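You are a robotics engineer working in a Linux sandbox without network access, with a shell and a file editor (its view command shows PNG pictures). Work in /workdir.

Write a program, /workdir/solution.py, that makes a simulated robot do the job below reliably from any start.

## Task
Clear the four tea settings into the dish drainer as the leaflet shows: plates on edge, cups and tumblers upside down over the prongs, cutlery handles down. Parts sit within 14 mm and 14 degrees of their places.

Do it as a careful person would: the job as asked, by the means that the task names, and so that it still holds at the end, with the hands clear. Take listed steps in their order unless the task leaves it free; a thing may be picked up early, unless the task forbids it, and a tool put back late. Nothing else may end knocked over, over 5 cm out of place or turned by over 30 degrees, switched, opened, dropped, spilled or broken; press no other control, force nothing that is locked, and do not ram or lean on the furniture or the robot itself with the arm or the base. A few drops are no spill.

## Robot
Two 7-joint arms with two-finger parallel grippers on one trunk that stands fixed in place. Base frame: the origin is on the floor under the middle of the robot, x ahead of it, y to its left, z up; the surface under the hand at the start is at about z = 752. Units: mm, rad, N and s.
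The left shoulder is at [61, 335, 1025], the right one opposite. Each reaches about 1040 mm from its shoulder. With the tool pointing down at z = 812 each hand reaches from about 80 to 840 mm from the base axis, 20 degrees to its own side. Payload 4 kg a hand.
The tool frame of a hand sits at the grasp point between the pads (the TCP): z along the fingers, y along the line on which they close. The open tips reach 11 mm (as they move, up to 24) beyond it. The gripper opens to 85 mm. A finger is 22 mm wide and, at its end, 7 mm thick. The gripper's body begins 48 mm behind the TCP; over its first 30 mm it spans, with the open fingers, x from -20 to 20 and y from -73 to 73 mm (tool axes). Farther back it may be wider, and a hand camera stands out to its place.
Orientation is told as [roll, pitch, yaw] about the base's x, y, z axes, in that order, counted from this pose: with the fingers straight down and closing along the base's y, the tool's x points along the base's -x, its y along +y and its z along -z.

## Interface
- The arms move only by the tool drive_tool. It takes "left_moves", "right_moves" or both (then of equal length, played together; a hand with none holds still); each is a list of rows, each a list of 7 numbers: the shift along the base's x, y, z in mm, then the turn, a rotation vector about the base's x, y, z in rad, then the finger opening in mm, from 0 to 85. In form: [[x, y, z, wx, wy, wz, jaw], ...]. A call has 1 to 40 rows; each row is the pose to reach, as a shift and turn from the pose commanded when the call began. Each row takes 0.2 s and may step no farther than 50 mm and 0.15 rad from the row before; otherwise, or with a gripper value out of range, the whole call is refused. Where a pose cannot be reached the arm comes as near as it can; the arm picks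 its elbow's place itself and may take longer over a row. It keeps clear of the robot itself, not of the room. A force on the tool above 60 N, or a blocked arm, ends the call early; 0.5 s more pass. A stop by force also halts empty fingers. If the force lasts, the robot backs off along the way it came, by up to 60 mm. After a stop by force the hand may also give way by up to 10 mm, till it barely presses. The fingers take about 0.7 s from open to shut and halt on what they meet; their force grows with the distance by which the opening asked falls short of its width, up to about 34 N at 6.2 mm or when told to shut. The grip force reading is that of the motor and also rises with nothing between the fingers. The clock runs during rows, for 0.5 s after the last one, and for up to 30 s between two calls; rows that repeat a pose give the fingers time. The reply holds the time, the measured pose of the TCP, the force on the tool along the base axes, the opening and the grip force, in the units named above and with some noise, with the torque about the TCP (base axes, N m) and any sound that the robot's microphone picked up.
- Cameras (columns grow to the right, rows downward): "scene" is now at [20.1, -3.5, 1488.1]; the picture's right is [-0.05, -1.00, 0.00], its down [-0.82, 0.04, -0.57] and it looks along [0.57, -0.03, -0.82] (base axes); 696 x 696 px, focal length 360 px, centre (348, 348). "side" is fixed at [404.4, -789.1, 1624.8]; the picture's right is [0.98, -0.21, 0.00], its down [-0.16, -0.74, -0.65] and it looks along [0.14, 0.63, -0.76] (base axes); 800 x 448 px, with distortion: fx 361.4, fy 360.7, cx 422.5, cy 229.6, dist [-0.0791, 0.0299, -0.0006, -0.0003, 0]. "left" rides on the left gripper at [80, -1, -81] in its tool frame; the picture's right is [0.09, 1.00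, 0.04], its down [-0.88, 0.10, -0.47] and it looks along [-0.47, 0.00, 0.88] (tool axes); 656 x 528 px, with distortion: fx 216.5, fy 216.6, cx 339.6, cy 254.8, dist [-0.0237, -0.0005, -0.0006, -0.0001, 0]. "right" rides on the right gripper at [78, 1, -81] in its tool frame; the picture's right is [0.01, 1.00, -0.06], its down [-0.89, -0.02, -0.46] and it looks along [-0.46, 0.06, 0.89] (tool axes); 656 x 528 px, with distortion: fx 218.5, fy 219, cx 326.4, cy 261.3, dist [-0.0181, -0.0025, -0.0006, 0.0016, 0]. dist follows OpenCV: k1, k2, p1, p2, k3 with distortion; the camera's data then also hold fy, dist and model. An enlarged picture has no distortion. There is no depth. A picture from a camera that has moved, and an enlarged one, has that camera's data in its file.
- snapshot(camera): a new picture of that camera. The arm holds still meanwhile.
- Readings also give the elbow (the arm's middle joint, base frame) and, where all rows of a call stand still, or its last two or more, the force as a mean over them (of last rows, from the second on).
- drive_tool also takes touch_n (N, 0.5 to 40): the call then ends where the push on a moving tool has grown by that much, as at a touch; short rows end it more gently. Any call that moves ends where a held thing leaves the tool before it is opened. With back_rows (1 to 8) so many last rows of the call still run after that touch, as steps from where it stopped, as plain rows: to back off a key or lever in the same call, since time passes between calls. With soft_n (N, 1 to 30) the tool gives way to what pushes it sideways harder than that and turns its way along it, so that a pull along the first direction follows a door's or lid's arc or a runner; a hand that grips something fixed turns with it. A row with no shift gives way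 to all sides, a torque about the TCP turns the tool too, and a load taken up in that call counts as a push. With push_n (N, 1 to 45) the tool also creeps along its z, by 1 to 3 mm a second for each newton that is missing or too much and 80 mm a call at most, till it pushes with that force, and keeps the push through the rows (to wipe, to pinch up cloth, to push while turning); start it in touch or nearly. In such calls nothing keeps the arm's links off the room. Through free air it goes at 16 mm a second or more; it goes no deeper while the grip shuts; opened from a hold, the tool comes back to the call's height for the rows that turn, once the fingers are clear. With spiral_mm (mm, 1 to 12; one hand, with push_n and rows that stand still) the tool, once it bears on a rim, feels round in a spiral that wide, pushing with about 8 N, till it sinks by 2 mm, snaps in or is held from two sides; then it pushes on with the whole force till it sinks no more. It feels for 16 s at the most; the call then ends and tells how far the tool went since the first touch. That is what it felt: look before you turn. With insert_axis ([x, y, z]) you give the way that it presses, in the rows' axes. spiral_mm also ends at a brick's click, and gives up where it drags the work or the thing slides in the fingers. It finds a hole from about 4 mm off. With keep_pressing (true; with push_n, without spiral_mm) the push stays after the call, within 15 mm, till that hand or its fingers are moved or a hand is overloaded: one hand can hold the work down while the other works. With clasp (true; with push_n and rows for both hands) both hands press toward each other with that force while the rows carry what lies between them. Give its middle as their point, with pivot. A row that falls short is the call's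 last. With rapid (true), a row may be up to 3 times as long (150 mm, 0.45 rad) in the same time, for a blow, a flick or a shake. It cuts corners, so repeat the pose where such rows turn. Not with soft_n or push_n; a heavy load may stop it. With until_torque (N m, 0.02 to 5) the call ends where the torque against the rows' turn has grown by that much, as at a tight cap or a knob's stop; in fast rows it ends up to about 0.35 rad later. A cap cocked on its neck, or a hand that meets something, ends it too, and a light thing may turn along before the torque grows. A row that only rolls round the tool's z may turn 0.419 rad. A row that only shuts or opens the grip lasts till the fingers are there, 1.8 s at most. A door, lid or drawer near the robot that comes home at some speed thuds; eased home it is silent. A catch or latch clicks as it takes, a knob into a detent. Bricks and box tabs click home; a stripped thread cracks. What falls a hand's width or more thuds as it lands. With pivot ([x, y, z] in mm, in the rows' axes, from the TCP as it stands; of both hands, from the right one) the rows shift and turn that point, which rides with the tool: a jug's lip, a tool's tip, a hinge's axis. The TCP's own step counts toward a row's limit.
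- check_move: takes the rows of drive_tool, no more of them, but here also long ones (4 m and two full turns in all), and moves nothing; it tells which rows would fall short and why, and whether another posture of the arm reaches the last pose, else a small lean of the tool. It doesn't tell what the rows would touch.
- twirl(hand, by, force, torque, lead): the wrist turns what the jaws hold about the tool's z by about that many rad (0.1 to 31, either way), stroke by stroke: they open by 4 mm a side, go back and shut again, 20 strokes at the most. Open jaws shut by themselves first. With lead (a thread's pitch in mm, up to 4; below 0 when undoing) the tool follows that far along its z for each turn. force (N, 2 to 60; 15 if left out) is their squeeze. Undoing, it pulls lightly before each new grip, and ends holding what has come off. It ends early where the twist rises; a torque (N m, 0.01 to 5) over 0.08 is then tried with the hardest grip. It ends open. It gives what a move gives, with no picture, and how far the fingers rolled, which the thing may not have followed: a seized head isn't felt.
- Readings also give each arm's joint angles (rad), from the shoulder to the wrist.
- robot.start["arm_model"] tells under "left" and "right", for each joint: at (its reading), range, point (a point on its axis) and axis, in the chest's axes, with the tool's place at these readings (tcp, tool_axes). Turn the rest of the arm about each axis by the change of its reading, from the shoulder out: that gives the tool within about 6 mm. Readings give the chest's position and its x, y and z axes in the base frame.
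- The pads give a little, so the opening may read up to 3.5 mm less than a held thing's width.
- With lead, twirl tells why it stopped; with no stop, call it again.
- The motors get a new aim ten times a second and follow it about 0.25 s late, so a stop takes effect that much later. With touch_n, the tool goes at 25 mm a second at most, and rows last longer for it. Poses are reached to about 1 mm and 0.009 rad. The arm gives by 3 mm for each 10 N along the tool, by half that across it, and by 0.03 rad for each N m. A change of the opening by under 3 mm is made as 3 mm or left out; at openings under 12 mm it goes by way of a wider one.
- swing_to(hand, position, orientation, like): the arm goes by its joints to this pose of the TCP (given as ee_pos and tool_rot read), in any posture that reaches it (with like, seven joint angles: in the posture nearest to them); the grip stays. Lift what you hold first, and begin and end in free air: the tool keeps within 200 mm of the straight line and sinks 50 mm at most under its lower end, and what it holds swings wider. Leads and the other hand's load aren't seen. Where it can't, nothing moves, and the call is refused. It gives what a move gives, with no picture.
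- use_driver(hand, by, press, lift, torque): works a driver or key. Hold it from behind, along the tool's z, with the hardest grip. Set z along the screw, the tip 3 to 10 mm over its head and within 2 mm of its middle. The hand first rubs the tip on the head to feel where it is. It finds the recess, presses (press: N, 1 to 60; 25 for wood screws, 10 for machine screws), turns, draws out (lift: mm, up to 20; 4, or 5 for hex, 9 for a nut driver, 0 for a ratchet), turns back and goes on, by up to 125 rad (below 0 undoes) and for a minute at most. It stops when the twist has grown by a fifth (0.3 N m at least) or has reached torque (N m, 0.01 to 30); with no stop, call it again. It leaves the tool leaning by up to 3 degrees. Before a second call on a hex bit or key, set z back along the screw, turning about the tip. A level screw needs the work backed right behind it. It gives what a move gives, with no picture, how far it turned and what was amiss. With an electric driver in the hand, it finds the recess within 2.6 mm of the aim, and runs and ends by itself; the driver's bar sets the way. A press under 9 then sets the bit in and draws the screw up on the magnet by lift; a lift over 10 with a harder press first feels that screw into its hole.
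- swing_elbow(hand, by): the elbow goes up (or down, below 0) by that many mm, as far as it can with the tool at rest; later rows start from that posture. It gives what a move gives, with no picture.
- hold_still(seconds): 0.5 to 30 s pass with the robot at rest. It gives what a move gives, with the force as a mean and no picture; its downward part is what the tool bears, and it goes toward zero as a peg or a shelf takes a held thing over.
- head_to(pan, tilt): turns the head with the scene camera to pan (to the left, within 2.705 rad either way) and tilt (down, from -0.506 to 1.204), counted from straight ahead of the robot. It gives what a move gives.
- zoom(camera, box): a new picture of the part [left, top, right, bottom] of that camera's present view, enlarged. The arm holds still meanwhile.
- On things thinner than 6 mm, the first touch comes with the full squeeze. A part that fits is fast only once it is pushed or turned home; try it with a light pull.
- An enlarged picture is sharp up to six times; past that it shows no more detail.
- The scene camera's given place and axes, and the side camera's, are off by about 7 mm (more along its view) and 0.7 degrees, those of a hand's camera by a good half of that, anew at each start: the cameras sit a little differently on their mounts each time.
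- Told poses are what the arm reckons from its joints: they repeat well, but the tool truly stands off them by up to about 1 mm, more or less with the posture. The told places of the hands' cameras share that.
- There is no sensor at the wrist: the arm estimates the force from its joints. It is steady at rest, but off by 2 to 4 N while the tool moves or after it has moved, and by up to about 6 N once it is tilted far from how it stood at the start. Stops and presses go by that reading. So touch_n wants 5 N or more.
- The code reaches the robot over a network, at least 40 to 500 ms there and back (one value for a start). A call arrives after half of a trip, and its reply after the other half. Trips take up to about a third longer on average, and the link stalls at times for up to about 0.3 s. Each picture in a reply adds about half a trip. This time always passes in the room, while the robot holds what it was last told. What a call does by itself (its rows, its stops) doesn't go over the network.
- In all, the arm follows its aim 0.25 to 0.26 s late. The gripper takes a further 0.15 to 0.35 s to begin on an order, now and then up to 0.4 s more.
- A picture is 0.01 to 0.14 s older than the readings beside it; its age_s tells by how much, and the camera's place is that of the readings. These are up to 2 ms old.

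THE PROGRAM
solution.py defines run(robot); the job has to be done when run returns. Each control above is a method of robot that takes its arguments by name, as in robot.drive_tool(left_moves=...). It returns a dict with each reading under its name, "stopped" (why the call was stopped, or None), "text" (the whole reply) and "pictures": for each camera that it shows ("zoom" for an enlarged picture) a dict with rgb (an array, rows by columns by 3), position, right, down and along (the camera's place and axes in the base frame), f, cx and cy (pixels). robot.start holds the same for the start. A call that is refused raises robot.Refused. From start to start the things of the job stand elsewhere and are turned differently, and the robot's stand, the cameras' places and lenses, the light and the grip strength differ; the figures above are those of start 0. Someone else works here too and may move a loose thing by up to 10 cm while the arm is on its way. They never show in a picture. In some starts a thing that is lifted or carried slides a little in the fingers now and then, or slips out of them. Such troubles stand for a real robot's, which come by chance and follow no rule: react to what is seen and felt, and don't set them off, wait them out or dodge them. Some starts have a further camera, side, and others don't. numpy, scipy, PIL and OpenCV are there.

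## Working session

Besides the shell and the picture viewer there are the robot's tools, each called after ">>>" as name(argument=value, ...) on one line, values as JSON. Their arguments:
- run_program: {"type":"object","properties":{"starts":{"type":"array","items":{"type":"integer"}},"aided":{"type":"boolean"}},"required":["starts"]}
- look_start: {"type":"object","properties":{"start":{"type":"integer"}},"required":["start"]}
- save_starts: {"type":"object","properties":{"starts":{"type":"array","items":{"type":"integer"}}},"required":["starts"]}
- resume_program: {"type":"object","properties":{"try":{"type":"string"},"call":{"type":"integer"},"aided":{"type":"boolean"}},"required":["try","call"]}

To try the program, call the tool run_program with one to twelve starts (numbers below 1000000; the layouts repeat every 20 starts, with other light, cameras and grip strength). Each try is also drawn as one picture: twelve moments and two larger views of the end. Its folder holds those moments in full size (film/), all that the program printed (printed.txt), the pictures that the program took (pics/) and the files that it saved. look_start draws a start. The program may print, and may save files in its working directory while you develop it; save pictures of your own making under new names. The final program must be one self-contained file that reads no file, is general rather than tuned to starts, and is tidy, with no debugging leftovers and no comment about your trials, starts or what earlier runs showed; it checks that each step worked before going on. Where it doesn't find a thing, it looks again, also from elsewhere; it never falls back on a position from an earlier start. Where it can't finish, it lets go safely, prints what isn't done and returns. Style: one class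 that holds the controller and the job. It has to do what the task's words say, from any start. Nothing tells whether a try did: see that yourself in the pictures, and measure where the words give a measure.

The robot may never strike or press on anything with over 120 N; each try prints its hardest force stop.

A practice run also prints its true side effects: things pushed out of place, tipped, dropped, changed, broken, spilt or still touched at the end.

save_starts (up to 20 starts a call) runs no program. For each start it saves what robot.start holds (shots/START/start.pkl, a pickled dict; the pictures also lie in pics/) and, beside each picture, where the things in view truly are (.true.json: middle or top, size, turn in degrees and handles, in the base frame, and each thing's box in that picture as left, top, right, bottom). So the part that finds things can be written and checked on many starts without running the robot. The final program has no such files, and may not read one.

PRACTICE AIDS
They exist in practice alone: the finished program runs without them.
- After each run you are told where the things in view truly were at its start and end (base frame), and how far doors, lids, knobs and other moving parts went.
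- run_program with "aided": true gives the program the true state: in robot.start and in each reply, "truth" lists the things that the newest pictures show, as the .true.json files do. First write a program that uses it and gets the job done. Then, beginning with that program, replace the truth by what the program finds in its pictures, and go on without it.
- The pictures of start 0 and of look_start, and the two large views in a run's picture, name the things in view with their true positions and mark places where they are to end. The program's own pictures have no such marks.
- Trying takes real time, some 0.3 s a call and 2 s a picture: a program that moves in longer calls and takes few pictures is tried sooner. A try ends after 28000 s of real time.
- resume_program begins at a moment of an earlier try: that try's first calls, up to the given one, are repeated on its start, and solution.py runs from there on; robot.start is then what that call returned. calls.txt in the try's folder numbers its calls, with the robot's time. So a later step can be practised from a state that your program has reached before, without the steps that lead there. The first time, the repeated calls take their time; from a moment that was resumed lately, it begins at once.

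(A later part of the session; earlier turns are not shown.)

View /workdir/dev/m.png

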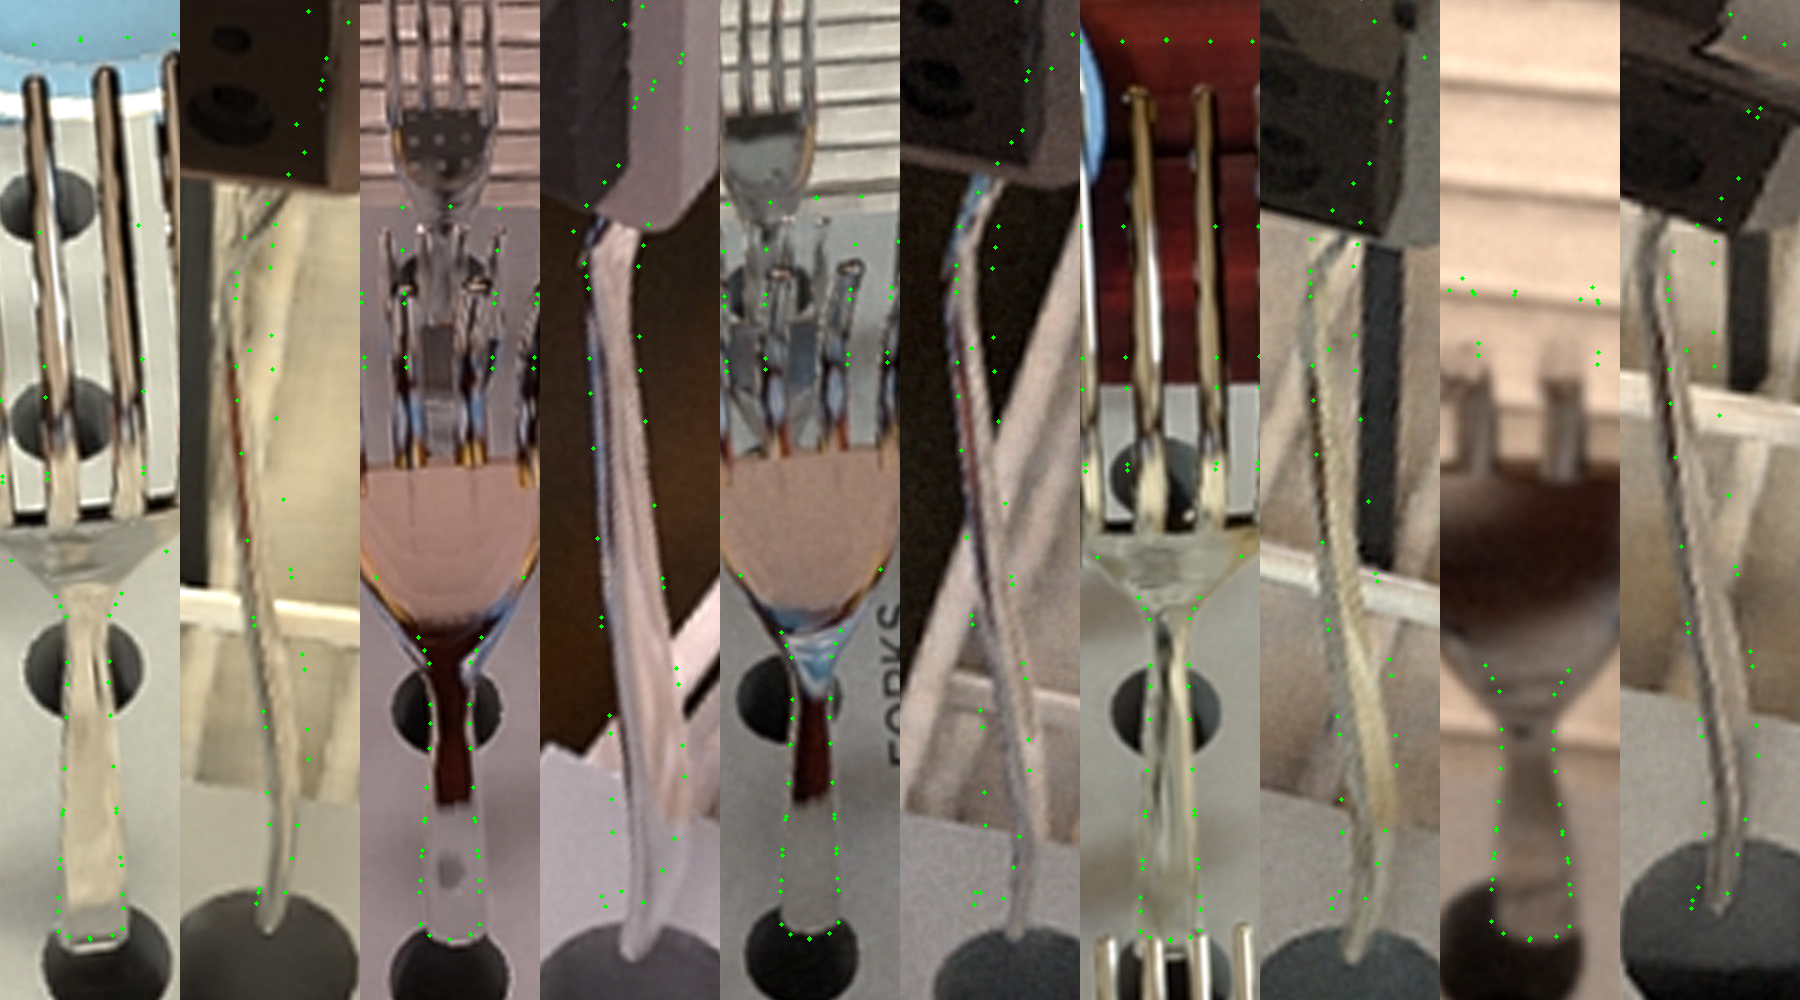

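```bash
cd /workdir; wc -l src/*.py; cat build.sh
```

```text
  168 src/a_head.py
  405 src/b_arm.py
  201 src/c_see.py
  191 src/d_match.py
  235 src/e_find.py
  301 src/f_handle.py
  205 src/g_place.py
 1706 total
cd /workdir; cat src/[a-y]_*.py dev/debug.py > solution.py; python3 -c "import solution"
```

```bash
cd /workdir; cat src/a_head.py src/b_arm.py
```

```text
"""Clears four tea settings into the dish drainer with two arms.

Lengths are in mm and angles in rad; poses are 4 x 4 matrices in the base frame.
Sizes of the crockery and the drainer are nominal and are multiplied by the scale
measured on the cutlery block. The drainer's own frame lies on the table under its
middle, with u to the right, v away from the robot and z up.
"""
from itertools import product
from types import SimpleNamespace as Record

import cv2
import numpy as np
from scipy import ndimage
from scipy.optimize import least_squares
from scipy.spatial.transform import Rotation

HANDS = ("left", "right")
OTHER = {"left": "right", "right": "left"}
SIDE = {"left": 1.0, "right": -1.0}
EX, EY, EZ = np.eye(3)
DOWN = np.diag([-1.0, 1.0, -1.0])
DEG = np.pi / 180
STRIDE, TWIST = 45.0, 0.13

ROUGH_TABLE = 752.0
HOLE_U = (-177.0, -133.0, -89.0, -45.0)
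HOLE_V = {"fork": -61.1, "spoon": -108.9}
HOLE_RADIUS, HOLE_TOP, HOLE_FLOOR = 8.6, 67.7, 10.0
TRAY = np.array([(-210.0, -143.0, 0.0), (210.0, 143.0, 3.0)])
BLOCK = np.array([(-197.0, -128.0, 0.0), (-26.0, -42.0, HOLE_TOP)])
SLOT_U = (-174.0, -126.4, -78.6, -31.0)
SLOT_V, SLOT_Z, PEG_TOP = 53.2, 90.0, 95.6
PEGS = np.array([[(u + side, v, z) for z in (10, PEG_TOP)] for u in SLOT_U for side in (-13.4, 13.4) for v in (26.6, 80)])
CROSS, PEGW, MARGIN, STIFF = 0, 0, 0.06, 0.005
PRONG_U = {"tumbler": 48.0, "cup": 138.6}
PRONG_TOP = {"tumbler": 57.0, "cup": 44.0}
PRONG_V = (100.5, 34.0, -33.0, -100.0)
RACK_FLOOR = 10.0

# Crockery: origin under the foot, z to the mouth, x to the handle; circles are (radius, z).
ROUND = {"plate": Record(mouth=(74.5, 16.3), foot=(42.0, 0.0), rings=((70.8, 16.9), (64.7, 16.2))),
         "cup": Record(mouth=(25.1, 53.8), foot=(23.5, 2.0), rings=((23.0, 53.4),)),
         "tumbler": Record(mouth=(23.3, 77.4), foot=(20.8, 2.0), rings=((21.9, 76.8),))}
HANDLE = np.array([(26, 0, 42.7), (30, 0, 42.9), (34.5, 0, 43), (38.5, 0, 41.3), (40.5, 0, 37), (40.5, 0, 31),
                   (40.5, 0, 26), (38.5, 0, 21), (33.5, 0, 17.8), (29.5, 0, 16.8), (25.5, 0, 15.8)])
# A ring that shows white from above and blue from beneath: radius, both heights, least sine of the view's slope.
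WHITE_RING = {"plate": (67.7, 16.5, 13.5, 0.5), "cup": (13.0, 53.8, 0.0, 0.35)}
BRIM_SLOPE = 16.5 * DEG
VESSELS = ("cup", "tumbler")

# Cutlery: origin in the middle, x to the head, z to the hollow side; rows are (x, half width, z).
CUTLERY = {"fork": np.array([(-67.3, 0, -4.9), (-66, 2.7, -5), (-63, 3.9, -5.2), (-54, 3.8, -5.7), (-42, 3.4, -4.8),
                             (-29, 2.8, -3.1), (-4, 1.9, -0.6), (8, 1.9, 0.1), (12, 2.8, 0), (20, 6.3, -0.8),
                             (26, 8, -2.6), (33, 8.6, -5.2), (41, 8.5, -6.2), (48, 8.3, -4.8), (58, 7.9, 0.6),
                             (67.2, 7.2, 7), (67.3, 0, 7)]),
           "spoon": np.array([(-59.2, 0, -5), (-58.2, 2.6, -5.1), (-55.7, 3.7, -5.4), (-46, 3.6, -5.5), (-26, 2.9, -2.7),
                              (-2, 2, 2.8), (13, 1.8, 5.6), (19.7, 2.6, 5.1), (24.3, 7, 4), (30.3, 10.8, 3.4),
                              (38.3, 12.1, 3.2), (46.3, 10.9, 3.5), (53.3, 7.8, 4.1), (57.8, 3.6, 4.7), (59.2, 0, 4.8)])}
# The back of the spoon's bowl is what this map makes of the unit sphere below z = -0.6.
BOWL = np.array([(23.8, 0, 0, 40.3), (0, 14.8, 0, 0), (0.3, 0, 19.5, 15.3), (0, 0, 0, 1)])
HEIGHT_ON_PLATE = {"fork": 21.3, "spoon": 19.7}
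HEIGHT_ASTRAY = 15.0
OFFSET_IN_HOLE, LEAN_IN_HOLE, PLAY_IN_HOLE = 3.3, 3.5 * DEG, {"fork": 5.0, "spoon": 0.6}

LEAFLET_STEPS = (("spoon", "fork"), ("plate",), ("cup", "tumbler"))
KINDS = sum(LEAFLET_STEPS, ())
SEATED_MM, SEATED_RAD = 12.0, 12.5 * DEG
# Pictures tell the roll of a slim, shiny piece only roughly, so it counts for less.
ROLL_TRUST = {"fork": 0.6, "spoon": 0.4}
FOUND, SURE, CERTAIN = 0.36, 0.48, 0.65
SIGHTS = ((0.0, -0.5), (0.55, 0.0), (-0.55, 0.0))
TRIES = 15


def unit(v):
    v = np.asarray(v, float)
    return v / np.maximum(np.linalg.norm(v, axis=-1, keepdims=True), 1e-9)


def turn(axis, angle):
    """Rotation matrices about one axis, for one angle or many."""
    x, y, z = unit(axis)
    k = np.array([[0, -z, y], [z, 0, -x], [-y, x, 0]])
    angle = np.asarray(angle, float)[..., None, None]
    return np.eye(3) + np.sin(angle) * k + (1 - np.cos(angle)) * (k @ k)


def pose(position=(0, 0, 0), rotation=np.eye(3)):
    """One pose, or many from rows of positions and rotations."""
    matrix = np.zeros(np.broadcast_shapes(np.shape(position)[:-1], np.shape(rotation)[:-2]) + (4, 4))
    matrix[..., :3, :3], matrix[..., :3, 3], matrix[..., 3, 3] = rotation, position, 1
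    return matrix


def axes(z, x):
    """The rotation with this z axis and an x axis as near to x as can be."""
    z = unit(z)
    y = unit(np.cross(z, x))
    return np.column_stack([np.cross(y, z), y, z])


def moved(poses, shift):
    return pose(poses[..., :3, 3] + shift, poses[..., :3, :3])


def carry(poses, points):
    """Points given in the frame of each pose, in the outer frame."""
    points = np.asarray(points, float)
    if points.ndim == 1:
        return poses[..., :3, :3] @ points + poses[..., :3, 3]
    return points @ np.swapaxes(poses[..., :3, :3], -1, -2) + poses[..., None, :3, 3]


def difference(start, end):
    """The shift and the rotation vector that lead from one pose to the other."""
    twist = Rotation.from_matrix(end[:3, :3] @ start[:3, :3].T).as_rotvec()
    return np.r_[end[:3, 3] - start[:3, 3], twist]


def nudged(start, change):
    """The inverse of difference."""
    rotation = Rotation.from_rotvec(change[..., 3:]).as_matrix()
    return pose(start[..., :3, 3] + change[..., :3], rotation @ start[..., :3, :3])


def heading(angle):
    return np.stack([np.cos(angle), np.sin(angle), np.zeros_like(angle)], -1)


def middle_of(kind):
    return EZ * ROUND[kind].mouth[1] / 2 if kind in ROUND else np.zeros(3)


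def edge_of(kind):
    """Points along one edge of a piece of cutlery."""
    rows = CUTLERY[kind]
    x = np.union1d(rows[:, 0], np.arange(-50.0, 56, 10))
    return np.stack([x, np.interp(x, rows[:, 0], rows[:, 1]), np.interp(x, rows[:, 0], rows[:, 2])], 1)


inverse = np.linalg.inv
length = np.linalg.norm


class Dishwasher:
    """The controller of both arms and the job that they do."""

    def __init__(self, robot):
        self.robot = robot
        self.state = dict(robot.start)
        self.aim = {hand: self.tool(hand) for hand in HANDS}
        self.jaw = {hand: min(85.0, self.state[hand + "_opening"]) for hand in HANDS}
        self.held = {hand: None for hand in HANDS}
        self.arm = {hand: self.read_arm(hand) for hand in HANDS}
        self.mount = {hand: inverse(self.tool(hand)) @ self.told_pose(robot.start["pictures"][hand])
                      for hand in HANDS}
        self.lens = dict(robot.start["pictures"])
        self.camera_error = {name: np.eye(4) for name in ("scene",) + HANDS}
        self.rack = None
        self.scale = 1.0
        self.table = ROUGH_TABLE
        self.grey = {}
        self.things = [Record(kind=kind, pose=None, last=None, grip=None, width=0.0, place=None, votes=0.0, tries=0)
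                       for kind in KINDS for _ in range(4)]
        self.furniture = []
        self.variety = 0.0
        self.random = np.random.default_rng(0)

    # ------------------------------------------------------------------ kinematics

    def tool(self, hand):
        rotation = Rotation.from_euler("xyz", self.state[hand + "_tool_rot"]).as_matrix()
        return pose(self.state[hand + "_ee_pos"], rotation @ DOWN)

    def joints(self, hand):
        return np.array(self.state[hand + "_joint angles"])

    def opening(self, hand):
        return self.state[hand + "_opening"]

    def read_arm(self, hand):
        model = self.robot.start["arm_model"][hand]
        chest = pose(self.state["chest position"], np.transpose(self.state["chest axes"]))
        tool = pose(model["tcp"], Rotation.from_matrix(np.transpose(model["tool_axes"])).as_matrix())
        low, high = np.transpose(model["range"])
        return Record(at=np.array(model["at"]), low=low, high=high, points=carry(chest, model["point"]),
                      axes=unit(model["axis"]) @ chest[:3, :3].T, tool=chest @ tool)

    def forward(self, hand, q):
        """Joint points, joint axes and tool poses for rows of joint angles."""
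        arm = self.arm[hand]
        chain = np.tile(np.eye(4), (len(q), 1, 1))
        link = chain.copy()
        points, directions = [], []
        for point, axis, angle in zip(arm.points, arm.axes, (q - arm.at).T):
            points.append(carry(chain, point))
            directions.append(chain[:, :3, :3] @ axis)
            link[:, :3, :3] = turn(axis, angle)
            link[:, :3, 3] = point - link[:, :3, :3] @ point
            chain = chain @ link
        return np.stack(points, 1), np.stack(directions, 1), chain @ arm.tool

    def solve(self, hand, q, targets, rounds=6, oriented=True):
        """The joint angles near q that reach the targets, and the room left to the joints' ends."""
        q = np.array(q)
        for remaining in range(rounds, -1, -1):
            points, directions, tools = self.forward(hand, q)
            offset = targets[:, :3, :3] @ np.swapaxes(tools[:, :3, :3], 1, 2)
            twist = (offset - np.swapaxes(offset, 1, 2))[:, (2, 0, 1), (1, 2, 0)] / 2
            error = np.concatenate([(targets[:, :3, 3] - tools[:, :3, 3]) / 400, twist * oriented], 1)
            if not remaining:
                break
            levers = np.cross(directions, tools[:, None, :3, 3] - points)
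            rates = np.concatenate([levers / 400, directions * oriented], 2)
            normal = np.swapaxes(rates, 1, 2) @ rates + 2e-4 * np.eye(6)
            step = (rates @ np.linalg.solve(normal, error[..., None]))[..., 0]
            q += step / np.maximum(1, np.abs(step).max(1, keepdims=True) / 0.4)
        arm = self.arm[hand]
        room = np.minimum(q - arm.low - [0, 0, 0, 0.2, 0, 0, 0], arm.high - q).min(1)
        return q, np.where(length(error, axis=1) < 2e-3, room, -1.0)

    def postures(self, hand, targets):
        """Arm postures for each target, over elbow places and both bends of the wrist."""
        arm, side = self.arm[hand], SIDE[hand]
        shoulder = np.r_[arm.points[0, :2], arm.points[1, 2]]
        upper, lower = length(arm.points[3] - arm.points[1]), length(arm.points[5] - arm.points[3])
        wrists = targets[:, :3, 3] - length(arm.tool[:3, 3] - arm.points[5]) * targets[:, :3, 2] - shoulder
        span = length(wrists, axis=1)
        within = np.flatnonzero((span > 250) & (span < upper + lower - 3))
        index, swivel, bend = (a.ravel() for a in np.meshgrid(within, (-0.7, -0.3, 0.1, 0.45, 0.8, 1.15), (1, -1)))
        if not len(index):
            return index, np.zeros((0, 7))
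        wrist, span = wrists[index], span[index, None]
        outward = side * unit(np.cross(EZ, wrist))
        upward = side * np.cross(unit(wrist), outward)
        along = (upper ** 2 - lower ** 2 + span ** 2) / (2 * span)
        bulge = np.cos(swivel)[:, None] * upward + np.sin(swivel)[:, None] * outward
        elbow = along * unit(wrist) + np.sqrt(upper ** 2 - along ** 2) * bulge
        frame, angles = np.tile(np.eye(3), (len(index), 1, 1)), []
        for direction, sign in ((unit(elbow), 1), (unit(wrist - elbow), 1), (targets[index, :3, 2], bend)):
            x, y, z = np.einsum("nij,ni->jn", frame, direction)
            angles += [np.arctan2(sign * y, sign * x), sign * np.arccos(np.clip(z, -1, 1))]
            frame = frame @ turn(EZ, angles[-2]) @ turn(EY, angles[-1])
        x, y, _ = np.einsum("nij,ni->jn", frame, -targets[index, :3, 0])
        seeds = np.stack(angles + [np.arctan2(y, x)], 1) * [-side, 1, side, 1, side, 1, side]
        q, room = self.solve(hand, seeds, targets[index], 4)
        good = room > 0.08
        return index[good], q[good]

    # ------------------------------------------------------------------- clearance

    @staticmethod
    def tip(opening):
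        """How far the finger tips reach beyond the TCP at this opening."""
        return np.sqrt(57.5 ** 2 - (opening / 2 - 5.7) ** 2) - 33.0

    def hand_balls(self, hand, opening):
        """Balls (x, y, z, radius) in the tool frame that cover the gripper and the wrist."""
        half, tip = opening / 2, self.tip(opening)
        crank = 0.8 * (1 - opening / 85) - 0.12
        knuckle = np.array([28 + 31.7 * np.cos(crank), -83.5 + 31.7 * np.sin(crank)])
        joint = np.array([half + 22, tip - 51])
        finger = [(7.5, half + 4, tip - 4, 4), (2.5, half + 4, tip - 4, 4)]
        finger += [(4.5, half + 7, tip - back, 7.5) for back in (13, 23, 33)]
        finger += [(11, half + 9, tip - 45, 9), (11, (half + 22) / 2, (tip - 122) / 2, 9)]
        finger += [(5, *(joint + part * (knuckle - joint)), 10) for part in (0, 0.33, 0.67, 1)]
        balls = [(a * x, b * y, z, r) for x, y, z, r in finger for a in (-1, 1) for b in (-1, 1)]
        balls += [(0, -14, -72, 26), (0, 14, -72, 26), (0, 0, -103, 42), (0, 0, -135, 44), (-35, 0, -110, 22)]
        balls += [(55, y, -152, 22) for y in (-30, 0, 30)]
        balls += [(0, 0, z, 47) for z in (-175, -215, -260, -309)]
        balls.append((*carry(self.mount[hand], (0, 0, -12)), 30))
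        return np.array(balls)

    def arm_balls(self, hand, q):
        """Middles of the balls of 55 mm radius that cover the upper arm and the forearm."""
        points = self.forward(hand, q)[0]
        parts = np.linspace(0.2, 1, 5)[None, :, None]
        return np.concatenate([points[:, [a]] + parts * (points[:, [b]] - points[:, [a]])
                               for a, b in ((1, 3), (3, 5))], 1)

    @staticmethod
    def box(frame, low, high):
        low, high = np.asarray(low, float), np.asarray(high, float)
        return Record(into=inverse(frame @ pose((low + high) / 2)), half=(high - low) / 2)

    @staticmethod
    def ring(frame, inner, outer, low, high):
        return Record(into=inverse(frame @ pose((0, 0, (low + high) / 2))), radius=(inner + outer) / 2,
                      half=np.array([outer - inner, high - low]) / 2)

    @staticmethod
    def gap(points, radii, solids):
        """The least distance between each row of balls and the solids."""
        least = np.full(points.shape[:-2], 200.0)
        for solid in solids:
            local = points @ solid.into[:3, :3].T + solid.into[:3, 3]
            if len(solid.half) == 2:
                local = np.stack([np.hypot(local[..., 0], local[..., 1]) - solid.radius, local[..., 2]], -1)
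            outside = length(np.maximum(np.abs(local) - solid.half, 0), axis=-1)
            least = np.minimum(least, (outside - radii).min(-1))
        return least

    def hand_gap(self, hand, poses, opening, solids):
        balls = self.hand_balls(hand, opening)
        return self.gap(carry(poses, balls[:, :3]), balls[:, 3], solids)

    def solids_of(self, kind, frame):
        if kind == "plate":
            rings, boxes = [(0, 44, 0, 6), (44, 51, 3, 11), (51, 58, 8, 15), (58, 74.7, 13, 18)], []
        elif kind in VESSELS:
            rings = [(0, ROUND[kind].mouth[0] - 0.5, 0, ROUND[kind].mouth[1])]
            boxes = [((20, -3.5, 12), (45, 3.5, 46))] * (kind == "cup")
        else:
            edge = edge_of(kind)
            parts = [np.r_[edge[k:k + 4], edge[k:k + 4] * [1, -1, 1]] for k in range(0, len(edge) - 1, 3)]
            rings, boxes = [], [(part.min(0) - EZ, part.max(0) + EZ) for part in parts]
        return ([self.ring(frame, *self.scale * np.array(ring)) for ring in rings]
                + [self.box(frame, *self.scale * np.array(box)) for box in boxes])

    def rack_solids(self):
        s = self.scale
        boxes = [((-210, -143, 0), (210, 143, RACK_FLOOR)), BLOCK,
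                 ((-190, 24, 0), (-15, 83, PEG_TOP)), ((-210, 8, 0), (-4, 98, 31))]
        boxes += [((-210, v - 3, 0), (210, v + 3, 34)) for v in (-140, 140)]
        boxes += [((u - 3, -143, 0), (u + 3, 143, 34)) for u in (-207, 207)]
        boxes += [((u - 2, v - 2, 0), (u + 2, v + 2, PRONG_TOP[kind])) for kind, u in PRONG_U.items() for v in PRONG_V]
        return [self.box(self.rack, s * np.array(low), s * np.array(high)) for low, high in boxes]

    def solids(self, *without):
        """The table, then all that stands on it, but for the given things and those in the hands."""
        skipped = [id(thing) for thing in (*without, *self.held.values())]
        solids = [self.box(np.eye(4), (-300, -1500, 0), (2500, 1500, self.table))] + self.furniture
        solids += [] if self.rack is None else self.rack_solids()
        for thing in self.things:
            if id(thing) not in skipped and thing.pose is not None:
                solids += self.solids_of(thing.kind, thing.pose)
        return solids

    def body_balls(self, hand, q, loaded=True):
        """Middles and radii of the balls that cover an arm with its hand and load, for rows of joint angles."""
        balls = self.hand_balls(hand, self.opening(hand))
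        if loaded and self.held[hand]:
            balls = np.r_[balls, self.load_balls(self.held[hand])]
        links = self.arm_balls(hand, q)
        points = np.concatenate([carry(self.forward(hand, q)[2], balls[:, :3]), links], 1)
        return points, np.r_[balls[:, 3], np.full(links.shape[1], 55.0)]

    def load_balls(self, thing):
        if thing.kind == "plate":
            balls = [(*(58 * heading(a) + 10 * EZ), 18) for a in np.arange(12) * 30 * DEG] + [(0, 0, 10, 25)]
        elif thing.kind in VESSELS:
            balls = [(0, 0, z, 31) for z in (18, ROUND[thing.kind].mouth[1] - 18)] + [(30, 0, 28, 18)]
        else:
            balls = [(x, 0, 0, 12) for x in range(-60, 61, 20)]
        balls = self.scale * np.array(balls, float)
        return np.c_[carry(thing.grip, balls[:, :3]), balls[:, 3]]

    def gap_to_other_arm(self, hand, points, radii):
        others, other_radii = self.body_balls(OTHER[hand], self.joints(OTHER[hand])[None])
        large, other_large = radii > 8, other_radii > 8
        apart = length(points[:, large, None] - others[0, other_large], axis=-1)
        return (apart - radii[large, None] - other_radii[other_large]).min((1, 2))

    def path_gaps(self, hand, path):
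        """The clearance of an arm with its load at each step of a path of joint angles."""
        points, radii = self.body_balls(hand, path)
        return np.minimum(self.gap(points, radii, self.solids()),
                          self.gap_to_other_arm(hand, points, radii))

    # -------------------------------------------------------------------- planning

    def strain(self, hand, first, ways):
        """How awkward it is to go each way (a row of poses) from each first posture."""
        q, room, bend, stride = first, np.inf, np.inf, 0.0
        for step in range(ways.shape[1]):
            following, left = self.solve(hand, q, ways[:, step], 6 if step else 1)
            stride = np.maximum(stride, np.abs(following - q).max(1))
            q, room = following, np.minimum(room, left)
            bend = np.minimum(bend, q[:, 5] * np.sign(first[:, 5]))
        gap = self.gap(self.arm_balls(hand, q)[:, :-1], 55.0, self.solids())
        strain = (0.8 * (first[:, 5] < 0) + 12 * np.maximum(0, 0.35 - room) + 6 * np.maximum(0, 0.4 - bend)
                  + 3 * np.maximum(0, 0.3 - first[:, 1]) + 0.5 * np.maximum(0, np.abs(first[:, 2] + 0.5) - 0.5))
        return np.where((room < 0.08) | (gap < 15) | (bend < 0.1) | (stride > 1.2), np.inf, strain)

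    def best_postures(self, hand, ways, effort):
        """For each way its best first posture and the cost of taking that up."""
        index, first = self.postures(hand, ways[:, 0])
        costs, best = np.full(len(ways), np.inf), np.zeros((len(ways), 7))
        if len(index):
            change = np.abs(first - self.joints(hand))
            cost = effort * (0.5 * change.max(1) + 0.1 * change.sum(1)) + self.strain(hand, first, ways[index])
            for k in np.argsort(-cost):
                costs[index[k]], best[index[k]] = cost[k], first[k]
        return best, costs

    def choose(self, hand, ways, costs=0.0, effort=1.0, batch=80):
        """A plan for the cheapest of the ways that the arm can go, or None."""
        ways, costs = np.asarray(ways), costs + self.variety * self.random.random(len(ways))
        order = [k for k in np.argsort(costs, kind="stable") if np.isfinite(costs[k])]
        found = None
        for begin in range(0, len(order), batch):
            part = order[begin:begin + batch]
            if found and found.cost < costs[part[0]] + 0.5:
                break
            q, extra = self.best_postures(hand, ways[part], effort)
            total = extra + costs[part]
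            k = int(np.argmin(total))
            if total[k] < (found.cost if found else np.inf):
                found = Record(hand=hand, index=part[k], way=ways[part[k]], q=q[k], cost=total[k])
        return found

    # ---------------------------------------------------------------------- moving

    @staticmethod
    def steps(start, targets, stride, twist):
        """Poses from start through the targets, no farther apart than stride and twist."""
        poses = []
        for target in targets:
            change = difference(start, target)
            count = int(max(1, np.ceil(length(change[:3]) / stride), np.ceil(length(change[3:]) / twist)))
            poses += [nudged(start, change * k / count) for k in range(1, count + 1)]
            start = target
        return poses

    def note(self, hand, reply, target):
        """Takes in the reply to a move and tells whether the tool got to its target."""
        self.state.update(reply)
        error = difference(self.tool(hand), target)
        arrived = not reply["stopped"] and length(error[:3]) < 6 and length(error[3:]) < 0.05
        self.aim[hand] = target if arrived else self.tool(hand)
        if not arrived or "sound" in reply["text"]: self.log("   short:", hand, reply["stopped"], error.round(2), self.joints(hand), [l for l in reply["text"].split("\n") if not l.startswith(("left_", "right_", "chest", "head"))])  # DEBUG
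        if "left the tool" in (reply["stopped"] or ""):
            self.state.update(self.robot.hold_still(seconds=2.0))
        self.check_hold()
        return arrived

    def check_hold(self):
        """Moves the held things along with the hands, and gives up one on which the fingers have shut."""
        for hand, thing in self.held.items():
            if thing:
                thing.pose = self.tool(hand) @ thing.grip
                if self.opening(hand) < max(1.0, thing.width - 12):
                    self.held[hand] = None
                    self.forget(thing)
                    raise RuntimeError(f"a {thing.kind} slipped out of the {hand} hand")

    def drive(self, hand, *targets, jaw=None, stride=STRIDE, twist=TWIST, rest=0, **options):
        """Moves the tool in straight lines through the targets; tells whether it got there."""
        if jaw is not None:
            self.jaw[hand] = float(np.clip(jaw, 0, 85))
        poses = self.steps(self.aim[hand], targets, stride, twist) + [targets[-1]] * rest
        for begin in range(0, len(poses), 40):
            part = poses[begin:begin + 40]
            rows = [difference(self.aim[hand], step).tolist() + [self.jaw[hand]] for step in part]
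            if not self.note(hand, self.robot.drive_tool(**{hand + "_moves": rows}, **options), part[-1]):
                return False
        return True

    def grip(self, hand, *openings, rest=1):
        """Takes the fingers through these openings and returns the one that they end at."""
        openings = [float(np.clip(opening, 0, 85)) for opening in openings]
        self.jaw[hand] = openings[-1]
        rows = [[0.0] * 6 + [opening] for opening in openings + openings[-1:] * rest]
        self.note(hand, self.robot.drive_tool(**{hand + "_moves": rows}), self.aim[hand])
        return self.opening(hand)

    def swing(self, hand, q):
        target = self.forward(hand, q[None])[2][0]
        rotation = target[:3, :3] @ DOWN
        yaw = np.arctan2(rotation[1, 0], rotation[0, 0])
        rest = turn(EZ, -yaw) @ rotation
        angles = [np.arctan2(-rest[1, 2], rest[1, 1]), np.arctan2(-rest[2, 0], rest[0, 0]), yaw]
        reply = self.robot.swing_to(hand=hand, position=target[:3, 3].tolist(),
                                    orientation=[float(a) for a in angles], like=q.tolist())
        return self.note(hand, reply, target)

    def follow(self, hand, poses):
        """The joint angles with which the arm would follow these poses, or None where it could not."""
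        path = [self.joints(hand)]
        for step in poses:
            q, room = self.solve(hand, path[-1][None], step[None], 3)
            if room[0] < 0.05 or np.abs(q[0] - path[-1]).max() > 0.4:
                return None
            path.append(q[0])

    def is_clear(self, hand, path, wanted):
        """Whether a path keeps the wanted clearance, or near its ends at least the one that they have."""
        gaps = self.path_gaps(hand, path)
        gone = np.r_[0, np.cumsum(np.abs(np.diff(path, axis=0)).max(1))]
        needed = np.minimum(gaps[0] - 2 + 25 * gone, gaps[-1] - 2 + 25 * (gone[-1] - gone))
        return bool(np.all(gaps >= np.minimum(needed, wanted)))

    @staticmethod
    def blend(start, end):
        return np.linspace(start, end, int(np.abs(end - start).max() / 0.07) + 4)

    def paths(self, hand, goal):
        """Paths of joint angles to a posture, first with the TCP on a straight line, then on higher arches."""
        plain = self.blend(self.joints(hand), goal)
        tools = self.forward(hand, plain)[2]
        part = np.linspace(0, 1, len(plain))[:, None]
        line = tools[0, :3, 3] + part * (tools[-1, :3, 3] - tools[0, :3, 3])
        arch = np.minimum(1, 3.5 * np.minimum(part, 1 - part))
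        inward = np.r_[480, SIDE[hand] * 330, 0] - line.mean(0) * [1, 1, 0]
        for bulge in [h * EZ for h in (0, 50, 110)] + [h * EZ + inward for h in (60, 140, 240)]:
            tools[:, :3, 3] = line + arch * bulge
            path, room = self.solve(hand, plain, tools, 8, oriented=False)
            if room[1:-1].min() > min(0.03, room[0] - 0.03):
                yield path
        yield plain

    def can_swing(self, hand, start, end, wanted):
        path = self.blend(start, end)
        points = self.forward(hand, path)[2][:, :3, 3]
        line = np.linspace(points[0], points[-1], len(points))
        return (length(points - line, axis=1).max() < 120 and points[:, 2].min() > line[:, 2].min() - 30
                and self.is_clear(hand, path, wanted))

    def driven_way(self, plan, path, wanted):
        """Poses along a path by which the arm can be driven into a posture fit for the plan, or None."""
        hand = plan.hand
        tools = self.forward(hand, path)[2]
        marks = [self.aim[hand]]
        for here, following in zip(tools[1:], tools[2:]):
            change = difference(marks[-1], following)
            if length(change[:3]) > STRIDE or length(change[3:]) > TWIST:
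                marks.append(here)
        marks = marks[1:] + [plan.way[0]]
        driven = self.follow(hand, self.steps(self.aim[hand], marks, STRIDE, TWIST))
        if driven is None or np.abs(driven[:, 5]).min() < 0.25 or np.abs(driven[-1] - plan.q).max() > 0.9:
            return None
        reached, planned = self.strain(hand, np.array([driven[-1], plan.q]), np.array([plan.way] * 2))
        return marks if reached < planned + 0.4 and self.is_clear(hand, driven, wanted) else None

    def swing_along(self, hand, path, wanted):
        at, last = 0, len(path) - 1
        farthest = last
        while at < last:
            ahead = range(farthest, at, -3)
            to = next((k for k in ahead if self.can_swing(hand, path[at], path[k], wanted - 5)), ahead[-1])
            try:
                if not self.swing(hand, path[to]):
                    return False
                at, farthest = to, last
            except self.robot.Refused:
                if to - at < 2:
                    return False
                farthest = (at + to) // 2
        return True

    def travel(self, plan, meeting=False):
        """Takes the arm through free air to the beginning of a planned way; the other arm makes room."""
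        hand = plan.hand
        if not meeting:
            passing = self.body_balls(hand, next(self.paths(hand, plan.q)))
            gaps = self.gap_to_other_arm(hand, *passing)
            if gaps[-1] < 90 or gaps.min() < min(50, gaps[0] - 5):
                self.park(OTHER[hand])
        for wanted in (30, 30, 15, 8):
            path = next((p for p in self.paths(hand, plan.q) if self.is_clear(hand, p, wanted)), None)
            if path is not None:
                marks = self.driven_way(plan, path, wanted)
                if self.drive(hand, *marks) if marks else self.swing_along(hand, path, wanted):
                    return
        raise RuntimeError(f"the {hand} arm finds no free way")

    def park(self, hand, place=(400, 360)):
        """Takes the hand up and out to its own side."""
        position = (place[0], SIDE[hand] * place[1], self.table + 270)
        ways = pose(position, turn(EZ, np.arange(0, 360, 20) * DEG) @ DOWN)[:, None]
        self.travel(self.choose(hand, ways), meeting=True)
```

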